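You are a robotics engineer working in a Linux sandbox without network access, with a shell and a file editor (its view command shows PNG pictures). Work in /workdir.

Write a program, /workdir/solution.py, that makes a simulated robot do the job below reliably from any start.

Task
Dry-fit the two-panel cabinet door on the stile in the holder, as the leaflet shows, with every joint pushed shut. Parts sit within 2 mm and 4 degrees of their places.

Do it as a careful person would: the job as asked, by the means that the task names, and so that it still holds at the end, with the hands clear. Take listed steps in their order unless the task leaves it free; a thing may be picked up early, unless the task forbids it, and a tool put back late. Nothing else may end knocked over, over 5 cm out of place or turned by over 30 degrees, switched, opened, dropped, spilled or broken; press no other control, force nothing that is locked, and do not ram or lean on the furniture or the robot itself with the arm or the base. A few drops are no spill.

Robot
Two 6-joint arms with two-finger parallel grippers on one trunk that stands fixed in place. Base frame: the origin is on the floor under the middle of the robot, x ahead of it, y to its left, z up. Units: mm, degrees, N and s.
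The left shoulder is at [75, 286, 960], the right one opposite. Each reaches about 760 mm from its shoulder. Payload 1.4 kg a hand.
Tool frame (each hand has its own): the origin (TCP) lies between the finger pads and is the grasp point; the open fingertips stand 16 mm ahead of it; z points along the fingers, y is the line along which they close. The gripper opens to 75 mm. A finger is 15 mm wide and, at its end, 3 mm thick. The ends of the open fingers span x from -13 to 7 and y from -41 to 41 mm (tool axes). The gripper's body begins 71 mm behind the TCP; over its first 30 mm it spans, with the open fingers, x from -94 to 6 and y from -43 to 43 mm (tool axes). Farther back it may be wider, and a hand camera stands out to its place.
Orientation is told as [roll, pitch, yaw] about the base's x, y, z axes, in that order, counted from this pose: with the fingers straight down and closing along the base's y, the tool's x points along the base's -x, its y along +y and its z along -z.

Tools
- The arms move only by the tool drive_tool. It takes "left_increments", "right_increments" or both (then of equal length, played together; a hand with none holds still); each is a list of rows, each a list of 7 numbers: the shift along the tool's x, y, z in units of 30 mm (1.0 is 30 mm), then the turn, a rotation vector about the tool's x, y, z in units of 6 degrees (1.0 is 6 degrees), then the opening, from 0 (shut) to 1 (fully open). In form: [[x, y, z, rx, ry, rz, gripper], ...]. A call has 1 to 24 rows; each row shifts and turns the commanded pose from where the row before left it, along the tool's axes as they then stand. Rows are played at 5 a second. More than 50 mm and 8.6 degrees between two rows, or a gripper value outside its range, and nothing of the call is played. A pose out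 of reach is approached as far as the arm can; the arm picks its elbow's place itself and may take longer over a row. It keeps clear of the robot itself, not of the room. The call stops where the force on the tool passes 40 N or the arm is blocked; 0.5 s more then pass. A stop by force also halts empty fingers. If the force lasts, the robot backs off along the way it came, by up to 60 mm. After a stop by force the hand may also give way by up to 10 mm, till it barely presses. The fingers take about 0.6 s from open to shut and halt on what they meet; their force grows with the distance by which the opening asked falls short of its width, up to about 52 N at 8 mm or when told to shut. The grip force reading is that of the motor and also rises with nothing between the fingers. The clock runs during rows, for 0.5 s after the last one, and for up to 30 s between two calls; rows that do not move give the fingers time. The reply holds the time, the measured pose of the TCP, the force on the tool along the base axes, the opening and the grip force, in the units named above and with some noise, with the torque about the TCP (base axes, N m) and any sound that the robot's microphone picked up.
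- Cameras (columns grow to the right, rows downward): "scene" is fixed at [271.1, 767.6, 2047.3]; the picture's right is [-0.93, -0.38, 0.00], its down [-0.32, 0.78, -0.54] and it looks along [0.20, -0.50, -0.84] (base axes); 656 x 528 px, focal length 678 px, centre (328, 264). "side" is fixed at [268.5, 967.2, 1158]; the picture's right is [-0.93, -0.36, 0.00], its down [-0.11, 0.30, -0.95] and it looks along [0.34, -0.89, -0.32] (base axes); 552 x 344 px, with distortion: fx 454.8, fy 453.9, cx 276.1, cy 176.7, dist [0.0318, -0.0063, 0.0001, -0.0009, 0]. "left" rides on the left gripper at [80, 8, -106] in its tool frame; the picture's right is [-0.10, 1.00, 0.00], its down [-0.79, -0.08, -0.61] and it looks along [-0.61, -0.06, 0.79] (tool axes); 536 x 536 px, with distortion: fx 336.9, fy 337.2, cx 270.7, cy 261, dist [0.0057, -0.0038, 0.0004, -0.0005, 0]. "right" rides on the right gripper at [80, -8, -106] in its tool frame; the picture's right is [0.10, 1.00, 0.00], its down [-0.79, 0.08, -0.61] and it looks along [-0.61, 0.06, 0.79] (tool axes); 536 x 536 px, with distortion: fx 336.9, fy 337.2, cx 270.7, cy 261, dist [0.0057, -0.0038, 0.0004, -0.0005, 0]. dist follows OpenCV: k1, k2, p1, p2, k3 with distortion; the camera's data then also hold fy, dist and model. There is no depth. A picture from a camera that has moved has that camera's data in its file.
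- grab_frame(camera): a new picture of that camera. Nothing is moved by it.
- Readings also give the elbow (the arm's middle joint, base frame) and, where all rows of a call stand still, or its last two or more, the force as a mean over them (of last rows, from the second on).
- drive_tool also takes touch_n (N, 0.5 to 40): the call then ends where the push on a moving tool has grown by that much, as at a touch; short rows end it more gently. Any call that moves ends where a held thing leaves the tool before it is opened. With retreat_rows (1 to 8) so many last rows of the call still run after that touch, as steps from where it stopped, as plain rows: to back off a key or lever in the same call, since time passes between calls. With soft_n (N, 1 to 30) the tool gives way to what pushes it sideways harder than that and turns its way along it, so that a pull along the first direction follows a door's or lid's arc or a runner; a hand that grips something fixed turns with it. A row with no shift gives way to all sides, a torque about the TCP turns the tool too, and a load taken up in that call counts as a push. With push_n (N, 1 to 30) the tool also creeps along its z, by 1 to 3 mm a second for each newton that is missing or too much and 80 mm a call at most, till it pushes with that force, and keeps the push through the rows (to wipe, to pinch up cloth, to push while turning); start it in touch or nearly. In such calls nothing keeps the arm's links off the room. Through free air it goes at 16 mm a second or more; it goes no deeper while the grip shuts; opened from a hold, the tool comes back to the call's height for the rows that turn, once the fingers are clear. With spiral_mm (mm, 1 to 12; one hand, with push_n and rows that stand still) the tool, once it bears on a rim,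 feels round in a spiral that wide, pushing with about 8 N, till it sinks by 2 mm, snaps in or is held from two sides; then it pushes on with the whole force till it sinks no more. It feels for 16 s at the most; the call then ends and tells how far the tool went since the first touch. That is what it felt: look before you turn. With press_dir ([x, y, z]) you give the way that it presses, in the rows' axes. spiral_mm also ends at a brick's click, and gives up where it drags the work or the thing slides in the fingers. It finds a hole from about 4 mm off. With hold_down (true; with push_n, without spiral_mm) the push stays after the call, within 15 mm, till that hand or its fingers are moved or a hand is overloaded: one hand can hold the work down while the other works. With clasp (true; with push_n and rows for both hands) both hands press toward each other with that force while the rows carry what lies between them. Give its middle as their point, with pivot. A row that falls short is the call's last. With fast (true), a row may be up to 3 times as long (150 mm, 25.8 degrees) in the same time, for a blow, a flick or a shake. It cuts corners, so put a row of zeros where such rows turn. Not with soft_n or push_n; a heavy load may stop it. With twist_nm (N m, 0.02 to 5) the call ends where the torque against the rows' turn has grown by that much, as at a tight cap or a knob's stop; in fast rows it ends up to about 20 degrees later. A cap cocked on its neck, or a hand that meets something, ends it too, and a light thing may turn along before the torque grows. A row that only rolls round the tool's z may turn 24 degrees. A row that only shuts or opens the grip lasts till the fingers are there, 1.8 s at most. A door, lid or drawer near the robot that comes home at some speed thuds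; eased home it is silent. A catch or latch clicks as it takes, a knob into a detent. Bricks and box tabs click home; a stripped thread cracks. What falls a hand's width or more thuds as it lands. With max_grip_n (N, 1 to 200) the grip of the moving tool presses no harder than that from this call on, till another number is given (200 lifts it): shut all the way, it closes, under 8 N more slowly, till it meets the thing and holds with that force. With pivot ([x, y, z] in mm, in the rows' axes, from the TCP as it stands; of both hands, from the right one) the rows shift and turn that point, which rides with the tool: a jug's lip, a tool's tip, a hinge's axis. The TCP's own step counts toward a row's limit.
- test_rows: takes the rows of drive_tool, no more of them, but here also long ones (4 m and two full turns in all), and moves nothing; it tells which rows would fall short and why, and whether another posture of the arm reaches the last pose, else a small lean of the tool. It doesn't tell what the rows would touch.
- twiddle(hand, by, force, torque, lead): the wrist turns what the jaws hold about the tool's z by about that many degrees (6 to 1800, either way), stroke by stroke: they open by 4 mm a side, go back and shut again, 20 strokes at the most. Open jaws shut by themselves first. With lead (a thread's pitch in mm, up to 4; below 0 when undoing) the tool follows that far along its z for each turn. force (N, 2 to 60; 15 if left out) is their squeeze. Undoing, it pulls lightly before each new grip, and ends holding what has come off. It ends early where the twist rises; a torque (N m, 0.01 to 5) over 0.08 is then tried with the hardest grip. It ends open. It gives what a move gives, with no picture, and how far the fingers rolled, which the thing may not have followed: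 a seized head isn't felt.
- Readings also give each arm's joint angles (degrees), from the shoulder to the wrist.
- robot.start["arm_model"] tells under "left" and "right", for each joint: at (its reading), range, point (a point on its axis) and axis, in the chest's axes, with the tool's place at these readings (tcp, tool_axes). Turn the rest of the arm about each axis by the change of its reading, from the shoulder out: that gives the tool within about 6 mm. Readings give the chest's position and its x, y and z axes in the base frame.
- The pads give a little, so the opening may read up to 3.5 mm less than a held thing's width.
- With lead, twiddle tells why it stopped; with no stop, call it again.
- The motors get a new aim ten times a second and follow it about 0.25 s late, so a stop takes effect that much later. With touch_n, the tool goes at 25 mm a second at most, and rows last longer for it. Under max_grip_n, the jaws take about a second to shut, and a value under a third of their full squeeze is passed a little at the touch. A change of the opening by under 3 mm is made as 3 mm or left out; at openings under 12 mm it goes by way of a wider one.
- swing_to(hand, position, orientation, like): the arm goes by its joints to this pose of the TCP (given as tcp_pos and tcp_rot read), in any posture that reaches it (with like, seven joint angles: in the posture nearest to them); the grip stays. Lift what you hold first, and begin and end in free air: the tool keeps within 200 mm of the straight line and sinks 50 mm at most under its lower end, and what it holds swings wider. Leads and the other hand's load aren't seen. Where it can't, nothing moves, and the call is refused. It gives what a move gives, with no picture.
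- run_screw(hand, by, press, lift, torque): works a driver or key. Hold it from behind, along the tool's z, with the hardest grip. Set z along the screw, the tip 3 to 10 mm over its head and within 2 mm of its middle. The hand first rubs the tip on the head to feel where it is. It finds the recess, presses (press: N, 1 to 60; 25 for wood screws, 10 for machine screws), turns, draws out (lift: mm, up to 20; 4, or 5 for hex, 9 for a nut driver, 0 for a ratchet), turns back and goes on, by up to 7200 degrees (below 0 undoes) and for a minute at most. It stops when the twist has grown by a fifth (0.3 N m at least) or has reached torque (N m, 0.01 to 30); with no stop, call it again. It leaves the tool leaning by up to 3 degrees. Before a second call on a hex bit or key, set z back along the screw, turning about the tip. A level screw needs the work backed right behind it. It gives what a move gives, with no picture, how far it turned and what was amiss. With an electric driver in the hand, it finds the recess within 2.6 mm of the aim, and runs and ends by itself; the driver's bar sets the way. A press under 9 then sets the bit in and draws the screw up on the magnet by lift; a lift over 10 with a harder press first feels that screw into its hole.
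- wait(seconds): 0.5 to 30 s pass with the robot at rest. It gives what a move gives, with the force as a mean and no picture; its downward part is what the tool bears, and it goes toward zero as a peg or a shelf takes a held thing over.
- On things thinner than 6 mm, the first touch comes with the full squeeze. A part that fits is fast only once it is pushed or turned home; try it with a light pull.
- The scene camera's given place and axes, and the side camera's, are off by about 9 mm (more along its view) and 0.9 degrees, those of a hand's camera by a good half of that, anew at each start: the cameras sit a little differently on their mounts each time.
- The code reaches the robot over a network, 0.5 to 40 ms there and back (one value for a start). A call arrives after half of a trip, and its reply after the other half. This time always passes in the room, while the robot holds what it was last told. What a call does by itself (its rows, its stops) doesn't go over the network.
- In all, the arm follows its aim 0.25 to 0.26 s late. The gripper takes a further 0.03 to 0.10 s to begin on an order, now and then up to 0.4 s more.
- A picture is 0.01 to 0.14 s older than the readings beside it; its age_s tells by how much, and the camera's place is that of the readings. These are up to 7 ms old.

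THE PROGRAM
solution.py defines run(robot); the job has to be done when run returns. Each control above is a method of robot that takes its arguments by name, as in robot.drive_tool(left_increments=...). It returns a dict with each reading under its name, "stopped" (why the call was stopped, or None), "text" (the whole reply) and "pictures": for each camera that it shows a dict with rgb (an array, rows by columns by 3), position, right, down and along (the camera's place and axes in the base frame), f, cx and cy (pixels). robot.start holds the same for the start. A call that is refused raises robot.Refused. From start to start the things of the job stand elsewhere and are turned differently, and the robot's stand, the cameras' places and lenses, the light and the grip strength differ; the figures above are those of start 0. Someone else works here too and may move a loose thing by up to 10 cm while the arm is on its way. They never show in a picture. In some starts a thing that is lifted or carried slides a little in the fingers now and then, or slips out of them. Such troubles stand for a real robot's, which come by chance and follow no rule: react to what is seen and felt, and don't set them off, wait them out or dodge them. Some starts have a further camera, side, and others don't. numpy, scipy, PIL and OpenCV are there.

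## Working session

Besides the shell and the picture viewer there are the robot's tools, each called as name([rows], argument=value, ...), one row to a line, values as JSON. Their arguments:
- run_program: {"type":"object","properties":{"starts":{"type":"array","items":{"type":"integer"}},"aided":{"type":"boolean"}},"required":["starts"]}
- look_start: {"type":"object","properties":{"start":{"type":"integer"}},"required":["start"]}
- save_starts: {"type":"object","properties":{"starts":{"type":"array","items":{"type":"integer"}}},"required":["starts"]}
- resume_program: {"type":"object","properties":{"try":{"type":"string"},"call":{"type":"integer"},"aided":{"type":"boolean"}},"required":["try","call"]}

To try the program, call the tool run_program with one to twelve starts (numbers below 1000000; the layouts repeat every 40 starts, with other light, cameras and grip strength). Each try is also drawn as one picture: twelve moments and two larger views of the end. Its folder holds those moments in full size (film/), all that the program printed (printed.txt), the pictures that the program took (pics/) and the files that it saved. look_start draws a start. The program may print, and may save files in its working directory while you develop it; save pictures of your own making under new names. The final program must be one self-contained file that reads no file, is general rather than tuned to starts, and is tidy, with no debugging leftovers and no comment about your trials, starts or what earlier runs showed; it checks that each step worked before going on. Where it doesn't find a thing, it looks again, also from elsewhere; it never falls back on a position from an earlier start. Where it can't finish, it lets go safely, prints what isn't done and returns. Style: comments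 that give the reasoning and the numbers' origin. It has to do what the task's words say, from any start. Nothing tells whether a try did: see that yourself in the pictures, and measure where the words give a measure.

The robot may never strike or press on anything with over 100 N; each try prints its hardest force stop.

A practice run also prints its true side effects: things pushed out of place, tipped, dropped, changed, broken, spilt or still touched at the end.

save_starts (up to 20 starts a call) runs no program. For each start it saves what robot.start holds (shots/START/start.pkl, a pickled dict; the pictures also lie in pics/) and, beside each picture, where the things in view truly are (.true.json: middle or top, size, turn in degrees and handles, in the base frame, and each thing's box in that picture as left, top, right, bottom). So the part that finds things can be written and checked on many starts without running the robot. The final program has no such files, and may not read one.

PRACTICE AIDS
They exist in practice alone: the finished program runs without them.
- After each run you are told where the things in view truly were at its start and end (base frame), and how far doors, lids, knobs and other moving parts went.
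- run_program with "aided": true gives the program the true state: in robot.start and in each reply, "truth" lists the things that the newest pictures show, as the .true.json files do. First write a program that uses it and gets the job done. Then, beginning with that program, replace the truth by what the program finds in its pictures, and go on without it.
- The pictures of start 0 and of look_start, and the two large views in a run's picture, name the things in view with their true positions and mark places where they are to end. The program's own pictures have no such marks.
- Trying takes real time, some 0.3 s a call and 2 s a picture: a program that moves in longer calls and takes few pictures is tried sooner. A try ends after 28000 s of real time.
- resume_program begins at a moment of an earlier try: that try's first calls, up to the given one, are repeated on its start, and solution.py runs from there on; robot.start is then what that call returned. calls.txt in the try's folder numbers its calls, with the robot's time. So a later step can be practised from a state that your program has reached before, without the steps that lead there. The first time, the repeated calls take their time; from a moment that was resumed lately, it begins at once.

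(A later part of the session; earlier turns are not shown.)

```bash
cd /workdir && cat src/f_parts.py src/g_cell.py
```

```text
# ---------------------------------------------------------------------------
# The parts: how they can be gripped, and where they go
# ---------------------------------------------------------------------------

PINCH = np.array([0, 0, 9.0])           # middle of the fingertips' bearing, in the tool's frame
HALF_TURNS = [pose(R) for R in (EYE, rz(180), rx(180), ry(180))]


def grips(closing, points, approaches, beyond, cost=0.0):
    """Tool poses that close along a part's axis, with the tips `beyond` mm past a point."""
    return [(pose(np.column_stack([np.cross(y, z), y, z]), p + (beyond - 16) * z), closing, cost)
            for p in np.array(points, float) for z in approaches
            for y in (EYE[closing], -EYE[closing])]


def fan(middle, axis, angles):
    return turn(axis, np.array(angles)) @ middle


class Kind:
    """`flips` leave the part the same; the grasps are given once and repeated for every flip."""

    def __init__(self, shape, weight, flips, grasps, lift=32, leans=(0,)):
        self.shape, self.weight, self.flips = shape, weight, np.array(flips)
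        self.lift, self.leans = lift, leans
        radius = shape.half[1]
        x, z = grid(*[np.linspace(radius - h, h - radius, int(np.ceil(h / 9)) + 1)
                      for h in shape.half[::2]])
        self.balls, self.radii = np.column_stack([x, 0 * x, z]), np.full(len(x), radius)
        rows = {tuple((flip @ T).round(1).ravel() + 0.0): (flip @ T, 2 * shape.half[axis], cost)
                for flip in HALF_TURNS for T, axis, cost in grasps}
        T, width, cost = map(np.array, zip(*rows.values()))
        palm = hand_centres(T, width)[:, ~FINGER_BALLS]
        free = box_gaps(palm, HAND_BALLS[~FINGER_BALLS, 3], np.eye(4), shape.half).min(1) > 5
        self.grasps = Grasps(T[free], width[free], cost[free])


class Grasps:
    def __init__(self, T, width, cost):
        self.T, self.width, self.cost = T, width, cost

    def __getitem__(self, index):
        return Grasps(self.T[index], self.width[index], self.cost[index])


def rail_grasps():
    """Across the width the fingers cross the grooves; along them they could slip in."""
    return (grips(0, [(0, 0, z) for z in (0, 22, 44)], fan(Y, 0, range(-60, 61, 15)), 5)
            + grips(1, [(0, 0, z) for z in (0, 25, 50)], fan(-Z, 1, range(0, 151, 30)), 3, 0.1))


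# Weights are those of pine, beech and plywood of these sizes.
TENON_KIND = Kind(TENON, 0.04, HALF_TURNS,
                  grips(0, [(0, 0, 10.5)], fan(-Z, 0, (0, 20, 35, 45, 52, 60, 70, 80, 90)), 6.5)
                  + grips(0, [(0, 0, 10.5)], fan(-Z, 0, (60, 75, 90, 105, 120)), 1.0, 1.0)
                  + grips(1, [(0, 0, 10.5)], fan(-Z, 1, (0, 25, 50, 75)), 4.5, 0.2))
NARROW_KIND = Kind(NARROW_RAIL, 0.5, HALF_TURNS[::2], rail_grasps())
WIDE_KIND = Kind(WIDE_RAIL, 0.6, HALF_TURNS, rail_grasps())
STILE_KIND = Kind(STILE, 1.5, HALF_TURNS[:2], [
    grasp for x in (0, 32, 60) for grasp in
    grips(1, [(x, 0, 8)], fan(-Z, 1, range(-60, 61, 15)), 2, x / 150)
    + (grips(2, [(x, 0, 0)], fan(Y, 2, range(-45, 46, 15)), 5, x / 150) if x else [])],
    45, (0, 10, 20, 30, 40))
PANEL_KIND = Kind(PANEL, 0.6, HALF_TURNS,
                  grips(1, [(x, 0, 60) for x in (0, 24, 48)], fan(-Z, 1, range(-60, 61, 20)), 3)
                  + grips(1, [(48.5, 0, z) for z in (0, 30, 58)],
                          fan(-X, 1, range(-60, 61, 20)), 3), 40, (0, 10, 20, 30, 40))


class Part(Body):
    def __init__(self, name, kind, T):
        super().__init__(name, kind.shape, T)
        self.kind = kind


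class Seat:
    """A part's place. It goes in straight down and first meets its mates `entry` mm above it.

    `holds` are the heights at which it may be let go, and `leans` the angles by which the hand
    may be out of line with it where the arm does not reach otherwise.
    """

    def __init__(self, name, kind, host, T, entry, holds, leans=(0,)):
        self.name, self.kind, self.host, self.offset = name, kind, host, T
        self.entry, self.holds, self.leans = entry, holds, leans
        self.part = None

    @property
    def T(self):
        return self.host.T @ self.offset


# ---------------------------------------------------------------------------
# The work cell: what is known of the things, looking at them, and getting past them
# ---------------------------------------------------------------------------

SOFT = 0.5                              # less support than this: not seen where it was expected


class Cell:
    def __init__(self, robot):
        self.robot, self.bodies, self.fixed = robot, [], []
        self.left, self.right = self.arms = [Arm(robot, name) for name in ("left", "right")]
        self.left.other, self.right.other = self.right, self.left
        self.rng = np.random.default_rng(1)
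        self.holder = None

    def hand_with(self, part):
        return next((arm for arm in self.arms if arm.held is part), None)

    # -- looking

    def picture(self, camera):
        view = View(self.robot.grab_frame(camera=camera)["pictures"][camera])
        view.screens = [arm.screen() for arm in self.arms]
        return view

    def view(self, arm):
        view = self.picture(arm.name)
        view.T = arm.tool() @ arm.mount
        return view

    def look(self, arms, freedoms=(), reach=12, views=None):
        """Fits the hand cameras, and what the freedoms set free, to new pictures.

        Nothing is changed unless every freed body that is in sight was found.
        """
        views = views or [self.view(arm) for arm in arms]
        cameras = [Freedom([view] + [arm.held] * bool(arm.held), view.T, arm.camera_doubt())
                   for arm, view in zip(arms, views)]
        freed = [body for freedom in freedoms for body in freedom.members]
        fit = Fit(views, list(dict.fromkeys(self.fixed + freed)), self.bodies,
                  [*freedoms, *cameras], reach)
        fit.found = fit.support()[0] > SOFT and fit.support()[1] > 8 and all(
            share > SOFT or length < 5 for share, length in
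            (fit.support(freedom.members) for freedom in freedoms))
        if not fit.found:
            fit.place(0 * fit.x)
            return fit
        for arm, view, camera in zip(arms, views, cameras):
            share, length = fit.support(self.fixed, view)
            if share > 0.6 and length > 60 and not arm.loaded:
                arm.learn(view.T, fit.covariance(camera))
            arm.fix(view.T)
        for arm in self.arms:
            if arm.held:
                arm.grasp = inv(arm.held.T) @ arm.tool() if arm.held in freed else arm.grasp
        return fit

    def resting(self, body, mm):
        """A loose thing can slide on the bench; so can a tray, with all that stands in it."""
        tray = body.carrier or body
        members = [other for other in self.bodies if tray in (other, other.carrier)]
        return Freedom(members, pose(EYE, tray.T[:3, 3]), [mm, mm, 0.4, 0.3, 0.3, mm / 3])

    @staticmethod
    def in_jaws(arm, mm=2.5, degrees=5.0):
        """A gripped part can slide along the pads and turn about the line of closing."""
        return Freedom([arm.held], arm.tool() @ shift(*PINCH), [mm, 0.4, mm, 0.8, degrees, 0.8])

    # -- getting about

    def obstacles(self, *but):
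        return [body for body in self.bodies if body not in but]

    def gaps(self, arm, q, opening=None, but=()):
        """How far the arm, and what it holds, stays clear of all else in these postures."""
        balls, other = arm.balls(q, opening), arm.other.balls()
        things = self.obstacles(arm.held, *but)
        gap = np.minimum(body_gap(balls, ARM_RADII, things),
                         ball_gap(balls, ARM_RADII, other, ARM_RADII))
        if arm.held:
            kind = arm.held.kind
            part = apply(arm.tool(q) @ inv(arm.grasp), kind.balls)
            own = slice(len(HAND_BALLS), None)
            gap = np.minimum.reduce([
                gap, body_gap(part, kind.radii, things), ball_gap(part, kind.radii, other, ARM_RADII),
                ball_gap(part, kind.radii, balls[..., own, :], ARM_RADII[own])])
        return gap

    def route(self, arm, goal):
        """The shortest clear way over a few likely stops; its legs are only checked when needed."""
        ends = np.array([arm.q, goal])
        tools, end_gaps = arm.tool(ends), self.gaps(arm, ends)

        def clear(q):
            # The soft arm strays by about 10 mm on the way; near the ends less room must do.
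            away = norm(arm.tool(q)[:, None, :3, 3] - tools[:, :3, 3])
            needed = np.minimum((end_gaps - 2 + 0.2 * away).min(1), 16)
            return self.gaps(arm, q) > needed

        stops = [shift(back, 0, up) @ tools @ shift(z=out) for back, up, out in
                 ((0, 50, 0), (0, 0, -60), (-40, 110, 0), (-90, 60, 0), (-90, 190, 0))]
        stops, leeway = arm.solve(np.vstack(stops))
        stops = stops[leeway > 2]
        for count in (0, 60, 200):
            share = self.rng.uniform(size=(count, 6))
            extra = ends[0] + share * (ends[1] - ends[0]) + self.rng.normal(size=(count, 6)) * 22
            nodes = np.clip(np.vstack([stops, extra - (0, 15, 0, 0, 0, 0)]), LOW + 4, HIGH - 4)
            nodes[:, 2] = np.maximum(nodes[:, 2], 22)
            nodes = np.vstack([ends, nodes[clear(nodes)]]) if len(nodes) else ends
            length = norm((nodes[:, None] - nodes) * (8, 8, 6, 4, 3, 2)) + 30
            checked = set()
            for _ in range(150):
                total, before = dijkstra(length, indices=1, return_predecessors=True)
                if np.isinf(total[0]):
                    break
                way = [0]
                while way[-1] != 1:
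                    way.append(before[way[-1]])
                for a, b in set(zip(way, way[1:])) - checked:
                    leg = np.linspace(nodes[a], nodes[b], int(length[a, b] / 18) + 2)[1:-1]
                    if not clear(leg).all():
                        length[a, b] = length[b, a] = np.inf
                        break
                    checked.add((a, b))
                else:
                    return list(nodes[way[1:]])
        raise Setback(f"the {arm.name} arm finds no clear way")

    def travel(self, arm, T):
        arm.local = np.eye(4)
        arm.carry()
        goal, leeway = arm.solve(T)
        if leeway < -3:
            raise Setback(f"the {arm.name} arm does not reach")
        arm.through(self.route(arm, np.clip(goal, LOW, HIGH)), 24 if arm.held else 32)

    def park(self, arm):
        """Beside the shoulder, where the arm hides none of the bench."""
        T = pose(DOWN, (225, 500 * arm.side, 1040))
        if norm(arm.tool()[:3, 3] - T[:3, 3]) > 40:
            self.travel(arm, T)

    def watch(self, arm, points, avoid=(), across=None, fresh=()):
        """Takes the arm's camera to where it sees the points, off the other arm's postures `avoid`.

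        A line of sight at right angles to `across` is preferred, and a posture unlike the
        postures `fresh`.
        """
        middle = points.mean(0)
        heading, dip, spin, far = grid(range(-100, 101, 20), (8, 22, 36, 50, 65),
                                       range(-90, 91, 45), (190, 260, 340))
        # The fingers fill the picture's lower half, so the points go 16 degrees above its middle.
        sight = rz(heading) @ ry(dip)
        upside_down = np.array([[0, 0, 1], [1, 0, 0], [0, 1, 0]])
        cameras = pose(sight @ upside_down @ rz(spin) @ rx(-16),
                       middle - far[:, None] * sight[..., 0])
        q, leeway = arm.solve(cameras @ inv(arm.mount))
        cost = far / 200 + np.abs(spin) / 400 + norm(q - arm.q) / 400
        if across is not None:
            cost += 1.5 * np.abs(sight[..., 0] @ unit(across))
        for posture in fresh:
            cost += 3 * np.exp(-(norm(q - posture) / 60) ** 2)
        index = np.flatnonzero(leeway > 10)
        index = index[self.gaps(arm, q[index]) > 22]
        other, screens = arm.other, [arm.other.screen()]
        for posture in avoid:
            index = index[ball_gap(arm.balls(q[index]), ARM_RADII, other.balls(posture, OPEN),
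                                   ARM_RADII) > 30]
            screens = [Body("hand", screens[0].shape, other.tool(posture))]
        for i in index:
            local = apply(inv(cameras[i]), points)
            slope = local[:, :2] / np.maximum(local[:, 2:], 1)
            seen = (np.abs(slope) < 0.72).all(1) & (slope[:, 1] < -0.05)
            seen &= first_hit(cameras[i, :3, 3], points, screens) > 1
            cost[i] += 5 * (1 - seen.mean())
        for i in index[np.argsort(cost[index])][:4]:
            try:
                return self.travel(arm, cameras[i] @ inv(arm.mount))
            except Setback:
                continue
        raise Setback(f"the {arm.name} arm finds no place to look from")

    # -- the cameras on the hands

    def find_fingers(self, arm):
        """Locates the camera on its mount from the fingertips, seen dark against the wall."""
        for pitch, heading in ((78, -10), (88, -35), (70, 10), (95, 0)):
            self.travel(arm, pose(rz(heading * arm.side) @ ry(-pitch) @ DOWN,
                                  (450, 300 * arm.side, 1120)))
            mounts = []
            for opening in (45, OPEN):
                arm.jaws(opening)
                mounts.append(mount_from_tips(self.picture(arm.name), arm.side, arm.width))
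            if np.abs(log6(inv(mounts[0]) @ mounts[1])).max() < 0.8:
                arm.mount = mounts[1]
                return
        raise Setback(f"the {arm.name} camera does not show its fingertips")


def mount_from_tips(view, side, width):
    """The camera's pose in the tool's frame that puts both fingertips where the picture has them."""
    view.T = nominal = camera_mount(side)
    tips = np.array([(FINGERTIP + width / 2 * Y) * (1, sign, 1) for sign in (-1, 1)])
    seen = []
    for tip in tips:
        # A window round the tip, enlarged five times and turned so that the tip points up.
        at, beside = view.project(np.array([tip, tip + Y]))
        right = unit(beside - at)
        up = np.array([right[1], -right[0]])
        v, u = np.mgrid[-45:45:0.2, -45:45:0.2]
        where = (at + u[..., None] * right - v[..., None] * up).astype(np.float32)
        grey = cv2.remap(view.channels[..., 0], where, None, cv2.INTER_CUBIC)
        dark = grey < (np.percentile(grey, 3) + np.percentile(grey, 60)) / 2
        top = np.argmax(dark.any(1))
        seen.append(where[top, int(np.flatnonzero(dark[top:top + 7].any(0)).mean()) if dark.any()
                          else 0])

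    def misses(x):
        view.T = nominal @ exp6([*x[:3], 0, 0, x[3]])
        return np.append((view.project(tips) - seen).ravel(), x[3] / 5)

    misses(least_squares(misses, np.zeros(4)).x)
    return view.T
```

```bash
cd /workdir && cat src/h_plan.py src/i_skills.py; cat dev/hook.py dev/core.py dev/sim.py; cat solution.py; cat trc
```

```text
# ---------------------------------------------------------------------------
# Planning: which hand grips a part how, and whether it has to change hands on its way
# ---------------------------------------------------------------------------

APPROACH = 42.0                         # a grasp is looked at from this far back along the fingers
HANDOVER = 1.0                          # costs are counted in hand-overs


def tipped(T, axis, angle, centre=None):
    """Tool poses turned about an axis through their pinch, or through another centre."""
    R = exp6(np.concatenate([0 * axis, axis * angle], -1))[..., :3, :3]
    centre = apply(T, PINCH) if centre is None else centre
    return pose(R, centre - (R @ centre[..., None])[..., 0]) @ T


def cramp(gap, leeway):
    """What it costs to work close to things, or close to the arm's limits."""
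    return np.where((gap > 0.5) & (leeway > 1), 0.7 * np.clip(1 - gap / 8, 0, 1)
                    + 0.6 * np.clip(1 - leeway / 35, 0, 1) ** 2, np.inf)


def pick_pose(arm, part, grasp, lean):
    """Where the jaws shut. A leaning hand tips the part into line as it grips and lifts."""
    T = part.T @ grasp
    across = unit(T[..., :3, 1] * (1, 1, 0))
    outward = np.sign((across * (T[..., :3, 3] - (60, 300 * arm.side, 0))).sum(-1, keepdims=True))
    return tipped(T, np.cross(across * outward, Z), lean)


def pick_opening(width, lean):
    return np.minimum(width + 20 + lean / 2, OPEN)


def pick_options(cell, arm, part):
    """The cost of each grasp for taking the part from where it rests, and the lean it needs."""
    grasps = part.kind.grasps
    best, leans = np.full(len(grasps.T), np.inf), np.zeros(len(grasps.T))
    for lean in part.kind.leans:
        T = pick_pose(arm, part, grasps.T, lean)
        q, leeway = arm.solve(np.array([T, T @ shift(z=-APPROACH / 2), T @ shift(z=-APPROACH),
                                        shift(z=part.kind.lift) @ T]))
        leeway, cost = leeway.min(0), grasps.cost + (lean / 25) ** 2
        i = np.flatnonzero((leeway > 1) & (cost < best))
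        balls = arm.balls(q[:3, i], pick_opening(grasps.width[i], lean))
        cost = cost[i] + cramp(body_gap(balls, ARM_RADII, cell.bodies).min(0), leeway[i])
        leans[i[cost < best[i]]] = lean
        best[i] = np.minimum(best[i], cost)
    return best, leans


class Fitting:
    """One way to put a part into its seat: turned by a flip, with the hand leaning forward."""

    def __init__(self, seat, flip, lean, hold):
        self.seat, self.flip, self.lean, self.hold = seat, flip, lean, hold

    @property
    def axis(self):
        return self.seat.T[:3, 0] * -np.sign(self.seat.T[1, 0])

    def upright(self, grasp, height):
        """The tool's pose with the part straight above its seat and only the hand leaning."""
        T = shift(z=height) @ self.seat.T @ self.flip @ grasp
        return tipped(T, self.axis, self.lean)

    def tilted(self, grasp, height):
        """The tool's pose with the part leaning too, about its lower edge."""
        T = shift(z=height) @ self.seat.T
        foot = T[:3, 3] - Z * self.seat.kind.shape.half[2]
        return tipped(T @ self.flip @ grasp, self.axis, self.lean, foot)


def seat_options(cell, arm, part, seat, grasps):
    """The cost of each grasp for fitting the part, and the way that it would be fitted."""
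    best, ways = np.full(len(grasps.T), np.inf), np.full(len(grasps.T), None)
    things = cell.obstacles(part)
    for lean, flip, (hold, extra) in itertools.product(seat.leans, part.kind.flips, seat.holds):
        way = Fitting(seat, flip, lean, hold)
        cost = grasps.cost + extra + (lean / 18) ** 2
        i = np.flatnonzero(cost < best)
        G = grasps.T[i]
        last = way.upright(G, hold)
        q, leeway = arm.solve(np.array([last, last @ shift(z=-25), way.upright(G, seat.entry - 2),
                                        way.tilted(G, seat.entry + 10)]))
        leeway = leeway.min(0)
        i, q, leeway = i[leeway > 1], q[:, leeway > 1], leeway[leeway > 1]
        gap = body_gap(arm.balls(q, grasps.width[i] + 6), ARM_RADII, things).min(0)
        cost = cost[i] + cramp(gap, leeway)
        ways[i[cost < best[i]]] = way
        best[i] = np.minimum(best[i], cost)
    return best, ways


class Meetings:
    """Random poses of a part in the air over the bench, where both hands may reach it."""

    def __init__(self, cell, part):
        self.cell, self.part, count = cell, part, 700
        x = max(cell.holder.T[0, 3] - 150, 390)
        self.T = pose(Rotation.random(count, random_state=cell.rng).as_matrix(),
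                      cell.rng.uniform((x - 30, -70, 860), (x + 40, 70, 1080), (count, 3)))

    def reached(self, arm, grasps):
        return arm.solve(self.T @ grasps.T[:, None])[1] > 20

    def costs(self, giver, given, taken):
        """For every pair of a grasp of the giver and one of the other hand."""
        chances = self.reached(giver, given) @ self.reached(giver.other, taken).T.astype(float)
        cost = np.full(chances.shape, np.inf)
        holding = hand_centres(given.T, given.width + 6)
        taking = hand_centres(taken.T, pick_opening(taken.width, 0) - 6)
        for i, row in enumerate(chances):
            j = np.flatnonzero(row > 1)
            gap = ball_gap(holding[i], HAND_BALLS[:, 3], taking[j], HAND_BALLS[:, 3])
            cost[i, j] = np.where(gap > 4, HANDOVER + 1 / row[j] + np.clip(1 - gap / 16, 0, 1),
                                  np.inf)
        return cost

    def best(self, giver, given, taken):
        """The part's pose at which one pair of grasps has the most room, or None."""
        taker, kind, things = giver.other, self.part.kind, self.cell.obstacles(self.part)
        backs = shift(z=np.array([0, -APPROACH / 2, -APPROACH]))[:, None]
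        (a, a_leeway), (b, b_leeway) = (arm.solve(self.T @ G.T @ backs)
                                        for arm, G in ((giver, given), (taker, taken)))
        leeway = np.minimum(a_leeway, b_leeway).min(0)
        i = np.flatnonzero(leeway > 8)
        a, b = giver.balls(a[:, i], given.width + 8), taker.balls(b[:, i], taken.width + 14)
        part, arms = apply(self.T[i], kind.balls), slice(len(HAND_BALLS), None)
        room = np.minimum.reduce([
            body_gap(a, ARM_RADII, things).min(0), body_gap(b, ARM_RADII, things).min(0),
            body_gap(part, kind.radii, things),
            *(ball_gap(p[0][:, arms], ARM_RADII[arms], q[0], ARM_RADII) for p, q in ((a, b), (b, a))),
            *(ball_gap(p[0][:, arms], ARM_RADII[arms], part, kind.radii) for p in (a, b))])
        hands = np.minimum(ball_gap(a[0], ARM_RADII, b, ARM_RADII),
                           ball_gap(a, ARM_RADII, b[0], ARM_RADII)).min(0)
        cost = self.T[i, 2, 3] / 200 - np.minimum(room, 45) / 30 - np.minimum(leeway[i], 50) / 50
        cost[(room < 18) | (hands < 2)] = np.inf
        return self.T[i[cost.argmin()]] if np.isfinite(cost).any() else None


def cheapest(cost, count):
    index = np.argsort(cost)[:count]
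    return index[np.isfinite(cost[index])]


class Plan:
    """The cheapest chain of grasps from where a part is into its seat; only its start is kept.

    `arm` has or takes the part by `grasp` (leaning by `lean`). It then fits it in the `way`
    given, or else passes it on at the pose `meeting` to the other hand's grasp `taken`.
    """

    def __init__(self, cell, part, seat):
        grasps, self.cost = part.kind.grasps, np.inf
        self.way = self.meeting = None
        ends = {arm: seat_options(cell, arm, part, seat, grasps) for arm in cell.arms}
        holder = cell.hand_with(part)
        if holder:
            held = Grasps(holder.grasp[None], np.array([holder.width]), np.zeros(1))
            starts = {holder: (held, np.zeros(1), np.zeros(1))}
        else:
            starts = {arm: (grasps, *pick_options(cell, arm, part)) for arm in cell.arms}
        for arm, (first, cost, leans) in starts.items():
            end, ways = seat_options(cell, arm, part, seat, first) if holder else ends[arm]
            i = np.argmin(cost + end)
            if cost[i] + end[i] < self.cost:
                self.cost, self.way = cost[i] + end[i], ways[i]
                self.arm, self.grasp, self.lean = arm, first[i], leans[i]
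        meetings = Meetings(cell, part)
        for twice, (arm, (first, cost, leans)) in itertools.product((0, 1), starts.items()):
            end = ends[arm if twice else arm.other][0]
            if cost.min() + end.min() + (1 + twice) * HANDOVER >= self.cost:
                continue
            i, k = cheapest(cost, 12 if twice else 36), cheapest(end, 16 if twice else 48)
            if twice:
                j = np.arange(len(grasps.T))
                back = meetings.costs(arm, grasps[k], grasps).T + end[k]
            else:
                j, back = k, end[k, None]
            there = cost[i, None] + meetings.costs(arm, first[i], grasps[j]) + grasps.cost[j]
            for _ in range(25):
                total = there + back.min(1)
                a, b = np.unravel_index(total.argmin(), total.shape)
                c = back[b].argmin()
                if total[a, b] >= self.cost:
                    break
                if twice and meetings.best(arm.other, grasps[j[b]], grasps[k[c]]) is None:
                    back[b, c] = np.inf
                elif (meeting := meetings.best(arm, first[i[a]], grasps[j[b]])) is None:
                    there[a, b] = np.inf
                else:
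                    self.cost, self.way, self.meeting = total[a, b], None, meeting
                    self.arm, self.grasp, self.lean = arm, first[i[a]], leans[i[a]]
                    self.taken = grasps[j[b]]


# ---------------------------------------------------------------------------
# Taking a part, and passing it from hand to hand
# ---------------------------------------------------------------------------

def clamp(arm, part, width):
    """Shuts the jaws and, if they close on the part, notes how it must now lie between them."""
    before = part.T
    arm.jaws(0)
    grasp = inv(before) @ arm.tool()
    closing = grasp[:3, 1]
    axis = EYE[np.abs(closing).argmax()] * np.sign(closing[np.abs(closing).argmax()])
    grasp = tipped(grasp, unit(np.cross(closing, axis)), angle_between(closing, axis))
    grasp[:3, 3] -= axis * (axis @ grasp[:3, 3])
    return grasp


def close_in(cell, arm, goal, freedom):
    """Brings the open jaws round a part in two stages, each after a look."""
    for stop, mm, reach in ((APPROACH / 2, 8, 30), (0, 2, 10)):
        if not cell.look([arm], [freedom(mm)], reach).found:
            raise Setback("the part is not where it was")
        off = log6(inv(goal()) @ arm.tool())[:3]
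        if norm(off[:2]) > 3:
            arm.move(goal() @ shift(z=off[2]))
        arm.settle(goal() @ shift(z=-stop))


def take(cell, plan, part):
    arm, grasp = plan.arm, plan.grasp

    def goal():
        return pick_pose(arm, part, grasp.T, plan.lean)

    cell.park(arm.other)
    arm.jaws(pick_opening(grasp.width, plan.lean))
    cell.travel(arm, goal() @ shift(z=-APPROACH))
    close_in(cell, arm, goal, lambda mm: cell.resting(part, mm))
    arm.grasp = clamp(arm, part, grasp.width)
    arm.held, part.carrier = part, None
    arm.move(shift(z=part.kind.lift) @ goal(), free=False)
    if abs(arm.width - grasp.width + 1) > 3.5:
        raise Setback("the jaws did not close on the part")
    cell.look([arm], [cell.in_jaws(arm)], 20)


def hand_over(cell, plan, part):
    giver, taker, taken = plan.arm, plan.arm.other, plan.taken
    if ball_gap(giver.balls(giver.solve(plan.meeting @ giver.grasp)[0]), ARM_RADII,
                taker.balls(), ARM_RADII) < 60:
        cell.park(taker)
    cell.travel(giver, plan.meeting @ giver.grasp)
    taker.jaws(pick_opening(taken.width, 0) - 4)
    cell.travel(taker, part.T @ taken.T @ shift(z=-APPROACH))

    def goal():
        return part.T @ taken.T

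    close_in(cell, taker, goal, lambda mm: in_space(part, mm, mm / 2))
    grasp = clamp(taker, part, taken.width)
    if abs(taker.width - taken.width + 1) > 3.5:
        raise Setback("the jaws did not close on the part")
    width = giver.width
    taker.held, taker.grasp, giver.held = part, grasp, None
    giver.jaws(width + 16)
    giver.move(giver.tool() @ shift(z=-APPROACH))
    cell.look([taker], [cell.in_jaws(taker)], 20)
"""development logging: overlays of every look, trace of every call"""
from sim import *
import core
LOG=open('trace.txt','w'); N=[0,0]
def say(*a): print(f'[{N[1]}]',*a,file=LOG,flush=True)
_look=Cell.look
def look(self,arms,freedoms=(),reach=12,views=None,**k):
    t=time.time(); before={b:b.T for b in self.bodies}
    fit=_look(self,arms,freedoms,reach,views,**k); N[0]+=1
    mosaic([draw(v,fit.bodies,self.bodies) for v in fit.views],len(fit.views),f'L{N[0]:03d}.jpg')
    say(f'look L{N[0]:03d}',[a.name for a in arms],fit.found,'sup %.2f/%d'%fit.support(),*['| %s %.2f/%d'%(f.members[0].name,*fit.support(f.members))+' '+str(f.spread@f.x) for f in freedoms],'cam %.1f/%.1f'%tuple(np.max([norm((f.spread@f.x).reshape(2,3)) for f in fit.freedoms[len(freedoms):]],0)),'%.1fs'%(time.time()-t))
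    return fit
Cell.look=look
class Spy:
    def __init__(s,robot): s.r=robot; s.start=robot.start; s.Refused=robot.Refused; s.truth=None
    def __getattr__(s,n):
        def f(**k):
            r=getattr(s.r,n)(**k); N[1]+=1
            if r.get('truth'): s.truth=r['truth']
            extra=[l for l in r['text'].split('\n') if l and not l.startswith(('clock','left_','right_','chest','left joints','right joints'))] if n!='grab_frame' else ''
            if extra: say(n,extra)
            return r
        return f
def true(cell,name):
    return [(t['centre'],t['yaw'],t['tilt']) for t in cell.robot.truth or [] if name in t['name']]
def begin(robot,n):
    cell=Cell(Spy(robot)); h=HOLD[n%40][1]; h=np.round((h[:2]-[-3,-10])/50)*50+[-3,-10]; W=world(cell,truth(n%40),h)
    for a in cell.arms:
        a.anchor()
    for a in cell.arms: cell.park(a)
    cell.fixed=[cell.holder]+[p for p in W['stile'] if norm(p.T[:3,3]-cell.holder.T[:3,3])<3]
    for a in cell.arms:
        cell.find_fingers(a); say(a.name,'mount',log6(a.mount)); seen=[]
        for k in range(5):
            cell.watch(a,apply(cell.holder.T,[(x,0,0) for x in (-150,-50,50,150)]),fresh=seen); seen.append(a.q)
            cell.look([a],[],70 if not a.sightings else 30)
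        say(a.name,a.error); cell.park(a)
    return cell,W
def stash(cell,*more):
    r=cell.robot
    for o in [cell]+cell.arms: o.robot=None
    pickle.dump((cell,*more),open(f'state{N[1]}.pkl','wb'))
    for o in [cell]+cell.arms: o.robot=r

def guarded(f):
    def run(robot):
        import traceback
        try: f(robot)
        except Exception: say(traceback.format_exc()[-900:]); print('EXC')
    return run
import glob,sys,pickle,json,time,os
_src=''.join(open(f).read() for f in sorted(glob.glob('/workdir/src/[a-z]_*.py')))
exec(compile(_src,'/workdir/dev/all.py','exec')); open('/workdir/dev/all.py','w').write(_src)
from common import load,truth
np.set_printoptions(precision=1,suppress=True,linewidth=170)
def draw(v,bodies,scene=None,k=1,im=None,col=(0,255,0)):
    if im is None: im=cv2.resize(v.rgb[:,:,::-1],None,fx=k,fy=k,interpolation=cv2.INTER_CUBIC)
    for b in bodies:
        e=Edges(v,b,bodies if scene is None else scene)
        for u in e.uv: cv2.circle(im,(int((u[0]+.5)*k),int((u[1]+.5)*k)),1 if k>1 else 0,col,-1)
    return im
def mosaic(ims,n,path='/workdir/dev/m.png'):
    h=max(i.shape[0] for i in ims); w=max(i.shape[1] for i in ims)
    ims=[np.pad(i,((0,h-i.shape[0]),(0,w-i.shape[1]),(0,0))) for i in ims]
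    while len(ims)%n: ims.append(np.zeros_like(ims[0]))
    cv2.imwrite(path,np.vstack([np.hstack(ims[i:i+n]) for i in range(0,len(ims),n)]))
def truth_bodies(tr):
    B=[]
    for t in tr:
        sh={'door stile':STILE,'narrow rail':NARROW_RAIL,'wide rail':WIDE_RAIL,'door panel':PANEL,'tenon block':BLOCK,'panel stand':STAND,'beech tenon':TENON}.get(t['name'])
        if sh is None: continue
        c=list(t['centre'])
        if sh is STILE and t['tilt']==0: c[2]+=.5
        B.append(Body(t['name'],sh,pose(rz(t['yaw'])@rx(90 if t['tilt']==90 else 0),c)))
    return B
from core import *
HOLD=pickle.load(open('/workdir/dev/holders.pkl','rb'))
class Fake:
    def __init__(s,n): s.start=load(n)
def world(cell,tr,h):
    """bodies from the truth"""
    cell.holder=Body('holder',HOLDER,pose(rz(-90),(h[0],h[1],774.5))); W=dict(stile=[],rail=[],tenon=[],panel=[])
    for t in tr:
        n=t['name']; c=np.array(t['centre'],float); R=rz(t['yaw'])
        if n=='door stile':
            if t['tilt']>45: R=R@rx(90 if np.sin(np.radians(t['yaw']))<0 else -90)
            else: c[2]+=.5
            W['stile'].append(Part('stile',STILE_KIND,pose(R,c)))
        elif 'rail' in n: W['rail'].append(Part(n,NARROW_KIND if 'narrow' in n else WIDE_KIND,pose(R@rx(90),c)))
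        elif n=='beech tenon': W['tenon'].append(Part('tenon',TENON_KIND,pose(R,c)))
        elif n=='door panel': W['panel'].append(Part('panel',PANEL_KIND,pose(R,c)))
        elif n=='tenon block': W['block']=Body('block',BLOCK,pose(R,c))
    if len(W['panel'])==2: W['stand']=Body('stand',STAND,pose(W['panel'][0].T[:3,:3],np.r_[(W['panel'][0].T+W['panel'][1].T)[:2,3]/2,753]))
    cell.bodies=[cell.holder]+W['stile']+W['rail']+W['tenon']+W['panel']+[W[k] for k in('block','stand') if k in W]
    cell.fixed=[cell.holder]
    for p in W['tenon']: p.carrier=W.get('block')
    for p in W['panel']: p.carrier=W.get('stand')
    return W
def seats(holder):
    S=[Seat('stile',STILE_KIND,holder,np.eye(4),30,[(0,0)],(0,8,15,22,30))]
    S+=[Seat('tenon%d'%i,TENON_KIND,holder,shift(x,0,22.5),19.5,[(0,0),(6,.3)]) for i,x in enumerate(MORTISES)]
    S+=[Seat('rail%d'%i,NARROW_KIND if x else WIDE_KIND,holder,pose(rz(180*(x>0)),(x,0,87.5)),19.5,[(0,0)]) for i,x in enumerate(MORTISES)]
    S+=[Seat('panel%d'%i,PANEL_KIND,holder,shift(x,0,86),138.6,[(0,0),(20,.2),(45,.5),(80,1)],(0,8,15,22,30,38)) for i,x in enumerate(BAYS)]
    S+=[Seat('tenon%d'%(i+3),TENON_KIND,holder,shift(x,0,152.5),19.5,[(0,0),(6,.3)]) for i,x in enumerate(MORTISES)]
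    S+=[Seat('top',STILE_KIND,holder,pose(rx(180),(0,0,175)),19.5,[(0,0),(13,.2)],(0,8))]
    return S
import os; os.environ['OMP_NUM_THREADS']='1'
import sys; sys.path.insert(0,'/workdir/dev')
from hook import *
@guarded
def run(robot):
    n=int(os.getcwd().split('start')[-1]); cell,W=begin(robot,n); S=seats(cell.holder)
    for seat in S[1:4]:
        part=min((p for p in W['tenon'] if p.carrier),key=lambda p:p.T[0,3])
        while True:
            P=Plan(cell,part,seat); say('plan',P.cost,P.arm.name,log6(P.grasp.T),P.way)
            if not cell.hand_with(part): take(cell,P,part); say('taken',P.arm.width,true(cell,'tenon'),true(cell,'block'))
            elif P.way: break
            else: hand_over(cell,P,part)
        arm,way=P.arm,P.way
        T=way.tilted(arm.grasp,seat.entry+12); q=arm.solve(T)[0]
        cell.watch(arm.other,apply(seat.T,[(x,0,z) for x in(-15,15) for z in(0,30)]),avoid=[q],across=(T@arm.mount)[:3,2])
        cell.travel(arm,T)
        err=lambda:log6(inv(seat.T@way.flip)@part.T)*1
        tip=lambda:part.T[:3,3]-19.5*part.T[:3,2]*np.sign(part.T[2,2])-seat.T[:3,3]
        for h in (6,3):
            cell.look([arm,arm.other],[cell.in_jaws(arm)],12); say('tip',tip(),err()[3:])
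            arm.settle(way.tilted(arm.grasp,seat.entry+h),within=.8); say('  tip',tip())
        cell.look([arm,arm.other],[cell.in_jaws(arm)],8); say('tip',tip(),err()[3:])
        arm.loaded=True
        for h in (-3,-8):
            arm.move(way.tilted(arm.grasp,seat.entry+h),speed=3,free=False); say('down',h,tip(),arm.force)
        cell.look([arm,arm.other],[cell.in_jaws(arm)],8); say('tip',tip(),err()[3:])
        if tip()[2]<-2:
          for F in (3,6,9,12,16,20,24,28):
            q=arm.solve(way.tilted(arm.grasp,seat.entry+tip()[2]))[0]
            arm.glide([q+arm.sag+arm.lead(q,-Z*F)],speed=5,rest=2); say('F',F,tip(),arm.force)
          cell.look([arm,arm.other],[cell.in_jaws(arm)],12); say('tip',tip(),err()[3:],true(cell,'tenon'))
        arm.glide([arm.q+arm.sag],speed=10); arm.held=None; arm.jaws(36); arm.loaded=False
        arm.move(shift(z=15)@arm.tool()@shift(z=-30)); cell.look([arm,arm.other],[in_space(part,2,2)],12); say('tip',tip(),err()[3:],true(cell,'tenon'))
        cell.fixed.append(part)
#!/bin/bash
# tr [start] : newest trace
d=$(ls -d /workdir/runs/*start$1* | tail -1); cat $d/trace.txt | sed 's/  */ /g; s/\[ /[/g; s/ \]/]/g' | cut -c1-${W:-240}
```

View /workdir/start0/pics/000_scene.png

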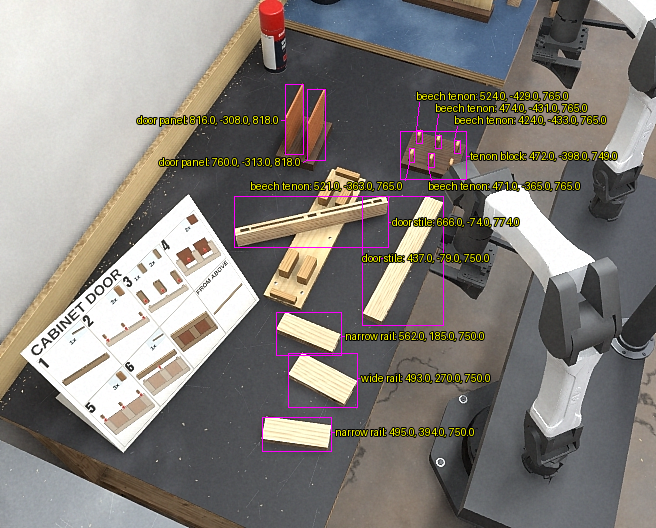

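```bash
cd /workdir && ./trc 36 | tail -60; ls runs/012_start36; tail -30 runs/012_start36/calls.txt | cut -c1-200; cat dev/common.py; cat dev/t9.py
```

```text
[9] left mount [86.5 7.4 -112.5 -28.2 -31.4 91.4]
[11] look L001 ['left'] True sup 0.83/459 cam 14.7/8.0 1.2s
[13] look L002 ['left'] True sup 0.84/225 cam 3.6/0.7 0.9s
[16] look L003 ['left'] True sup 0.91/474 cam 2.2/0.8 1.0s
[18] look L004 ['left'] True sup 0.76/418 cam 0.8/0.5 0.9s
[20] look L005 ['left'] True sup 0.90/451 cam 2.2/0.5 0.9s
[20] left [-0.2 -0. -0.2 7. -1. 0.7 20.7 12.8 -5.1 0.6 0.1 -0.1 0.3 0.4 0.3 -0.2 0.4 -0.1]
[27] right mount [80.7 -7.9 -108.3 -30.5 -27.7 80.9]
[29] look L006 ['right'] True sup 0.89/611 cam 7.8/4.8 0.9s
[31] look L007 ['right'] True sup 0.92/644 cam 3.4/0.3 0.8s
[34] look L008 ['right'] True sup 0.76/203 cam 2.8/1.0 1.0s
[36] look L009 ['right'] True sup 0.75/269 cam 1.5/0.6 1.1s
[39] look L010 ['right'] True sup 0.78/367 cam 1.3/0.5 0.7s
[39] right [0.4 0.7 0.6 2. 1.2 -2.4 14.4 -4.1 3.4 -0.2 -0.3 0.4 1. -0.9 -0.5 0.4 0.2 -0.1]
[40] plan 0.48772289224150583 right [0. -6.7 17.2 -100.8 100.8 41.8] <core.Fitting object at 0x7f56663c9050>
[43] look L011 ['right'] True sup 0.73/487 | tenon 0.71/242 [1.6 -0.8 0.3 -0.2 0.1 -0.3] cam 1.8/0.4 1.0s
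[46] look L012 ['right'] True sup 0.73/421 | tenon 0.72/236 [0.1 0.1 0.1 0. -0.1 0.] cam 0.3/0.0 0.9s
[51] look L013 ['right'] True sup 0.77/262 | tenon 0.75/41 [-1.3 0.1 0.4 -0.2 -6.4 0.1] cam 0.4/0.1 0.7s
[51] taken 18.6 [([376.0, -353.0, 799.0], -86.0, 0), ([381.0, -419.0, 765.0], -86.0, 0), ([427.0, -350.0, 765.0], -86.0, 0), ([431.0, -415.0, 765.0], -86.0, 0), ([477.0, -346.0, 765.0], -86.0, 0), ([481.0, -412.0, 765.0], -86.0, 0), ([429.0
[51] plan 1.9587017636090693 right [0.1 -5.6 17.9 -104.9 104.8 36.7] None
[56] look L014 ['left'] True sup 0.90/482 | tenon 0.74/21 [-1.4 -4. 1.2 -5.8 0.3 -1.3] cam 1.4/0.4 0.9s
[63] look L015 ['left'] True sup 0.91/486 | tenon 0.74/26 [1. -0.2 -0.6 -0.7 -0. 0.] cam 1.1/0.2 0.7s
[68] look L016 ['left'] True sup 0.91/497 | tenon 0.84/13 [0.2 0. 0.1 -0. 0.2 0.] cam 1.0/0.2 1.1s
[68] plan 0.34809322942573195 left [-7.5 -0. -17.2 -0. 49.9 -0.] <core.Fitting object at 0x7f566682bbd0>
[73] look L017 ['left', 'right'] True sup 0.77/457 | tenon 0.75/58 [0.6 0.1 -0.7 0.1 -0.2 0.3] cam 3.6/0.3 1.4s
[73] tip [-2.4 -3.1 11.9] [0.4 0.1 0.5]
[76] tip [0.3 0.3 6.]
[78] look L018 ['left', 'right'] True sup 0.79/472 | tenon 0.75/49 [-0.2 -0. 0.3 -0.1 0.9 0.2] cam 1.4/0.2 1.1s
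[78] tip [-0.5 -0.3 5.6] [0.1 0.7 0.]
[79] tip [-0.1 -0.1 3.4]
[81] look L019 ['left', 'right'] True sup 0.79/468 | tenon 0.74/46 [-0. -0. -0. -0.1 -0.9 0.2] cam 1.1/0.2 1.2s
[81] tip [0.6 1.6 4.2] [0.1 -1.2 -0.]
[82] down -3 [0.5 -0.4 -4.3] [-1.7 0.3 0.1]
[83] down -8 [0.5 -0.6 -4.5] [1.8 0.2 0.6]
[85] look L020 ['left', 'right'] True sup 0.80/458 | tenon 0.72/36 [0. -0. 0.1 0. 0.6 0.1] cam 0.5/0.1 1.1s
[85] tip [0.4 -1.2 -4.3] [0.2 1.1 -0.]
[86] F 3 [-0.1 0.5 -5.6] [0.9 -0.5 2.5]
[87] F 6 [-0.6 1.2 -10.4] [-0.2 -0.3 4.2]
[88] F 9 [-1.2 1.4 -14.7] [3.2 0.1 7.5]
[89] F 12 [-2.3 2.5 -20.] [-0.3 -0.6 11.]
[90] F 16 [-2.5 3.3 -27.7] [-1.7 -0.2 15.1]
[91] drive_tool ['stops so far: 1', 'stopped in row 12 (left hand): the arm was blocked (hand on something outside); the commanded pose is now the measured one']
[91] Traceback (most recent call last):
 File "/workdir/dev/hook.py", line 48, in run
 try: f(robot)
 ~^^^^^^^
 File "solution.py", line 31, in run
 arm.glide([q+arm.sag+arm.lead(q,-Z*F)],speed=5,rest=2); say('F',F,tip(),arm.force)
 ~~~~~~~~~^^^^^^^^^^^^^^^^^^^^^^^^^^^^^^^^^^^^^^^^^^^^^
 File "/workdir/dev/all.py", line 783, in glide
 self.play(np.vstack([rows] + [rows[-1]] * rest))
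 ~~~~~~~~~^^^^^^^^^^^^^^^^^^^^^^^^^^^^^^^^^^^^^^^
 File "/workdir/dev/all.py", line 757, in play
 raise Setback(f"the {self.name} arm was stopped: {reply['stopped']}")
core.Setback: the left arm was stopped: stopped in row 12 (left hand): the arm was blocked (hand on something outside); the commanded pose is now the measured one

L001.jpg
L002.jpg
L003.jpg
L004.jpg
L005.jpg
L006.jpg
L007.jpg
L008.jpg
L009.jpg
L010.jpg
L011.jpg
L012.jpg
L013.jpg
L014.jpg
L015.jpg
L016.jpg
L017.jpg
L018.jpg
L019.jpg
L020.jpg
calls.txt
film
film.png
pics
printed.txt
solution.py
trace.txt
62 118.0 s drive_tool
63 118.0 s grab_frame
64 119.9 s drive_tool
65 121.2 s drive_tool
66 122.5 s drive_tool
67 124.4 s drive_tool
68 124.4 s grab_frame
69 127.8 s drive_tool
70 133.1 s drive_tool
71 135.6 s drive_tool
72 135.6 s grab_frame
73 135.6 s grab_frame
74 136.9 s drive_tool
75 137.8 s drive_tool
76 138.7 s drive_tool
77 138.7 s grab_frame
78 138.7 s grab_frame
79 139.9 s drive_tool
80 139.9 s grab_frame
81 139.9 s grab_frame
82 141.8 s drive_tool
83 143.3 s drive_tool
84 143.3 s grab_frame
85 143.3 s grab_frame
86 145.7 s drive_tool
87 148.0 s drive_tool
88 150.5 s drive_tool
89 153.0 s drive_tool
90 155.9 s drive_tool
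91 159.3 s drive_tool
import json,pickle,sys,glob,os
import numpy as np
def load(s):
    return pickle.load(open(f'/workdir/shots/{s}/start.pkl','rb'))
def truth(s):
    th={}
    for f in glob.glob(f'/workdir/shots/{s}/pics/*.true.json'):
        for t in json.load(open(f))['things']:
            th[(t['name'],tuple(t['centre']))]=t
    return [th[k] for k in sorted(th)]
from sim import *
for n in map(int,sys.argv[1:]):
    cell=Cell(Fake(n)); h=HOLD[n][1]; h=np.round((h[:2]-[-3,-10])/50)*50+[-3,-10]; W=world(cell,truth(n),h); out=[]; t0=time.time()
    for a in cell.arms: a.q=a.solve(pose(DOWN,(225,500*a.side,1040)))[0]
    pool=W['stile']+W['rail']+W['tenon']+W['panel']
    for s in seats(cell.holder):
        c=[p for p in pool if p.kind is s.kind]
        if not c: out.append(s.name+':none'); continue
        p=max(c,key=lambda p:p.T[0,3]+1000*abs(p.T[2,2])) if s.name=='stile' else min(c,key=lambda p:p.T[0,3])
        if s.name=='stile' and norm(p.T[:3,3]-s.T[:3,3])<4: out.append('in')
        else:
            P=Plan(cell,p,s); e=min((seat_options(cell,a,p,s,p.kind.grasps) for a in cell.arms),key=lambda o:o[0].min()); w=e[1][e[0].argmin()]
            out.append('%s:%.1f'%(s.name[0],P.cost)+('' if s.kind not in (STILE_KIND,PANEL_KIND) else '(%s,%s,%s)'%(int(P.lean) if np.isfinite(P.cost) else '-',w and w.lean,w and w.hold)))
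        pool.remove(p); p.T=s.T
    print(n,h.astype(int),' '.join(out),'%.0fs'%(time.time()-t0),flush=True)
```

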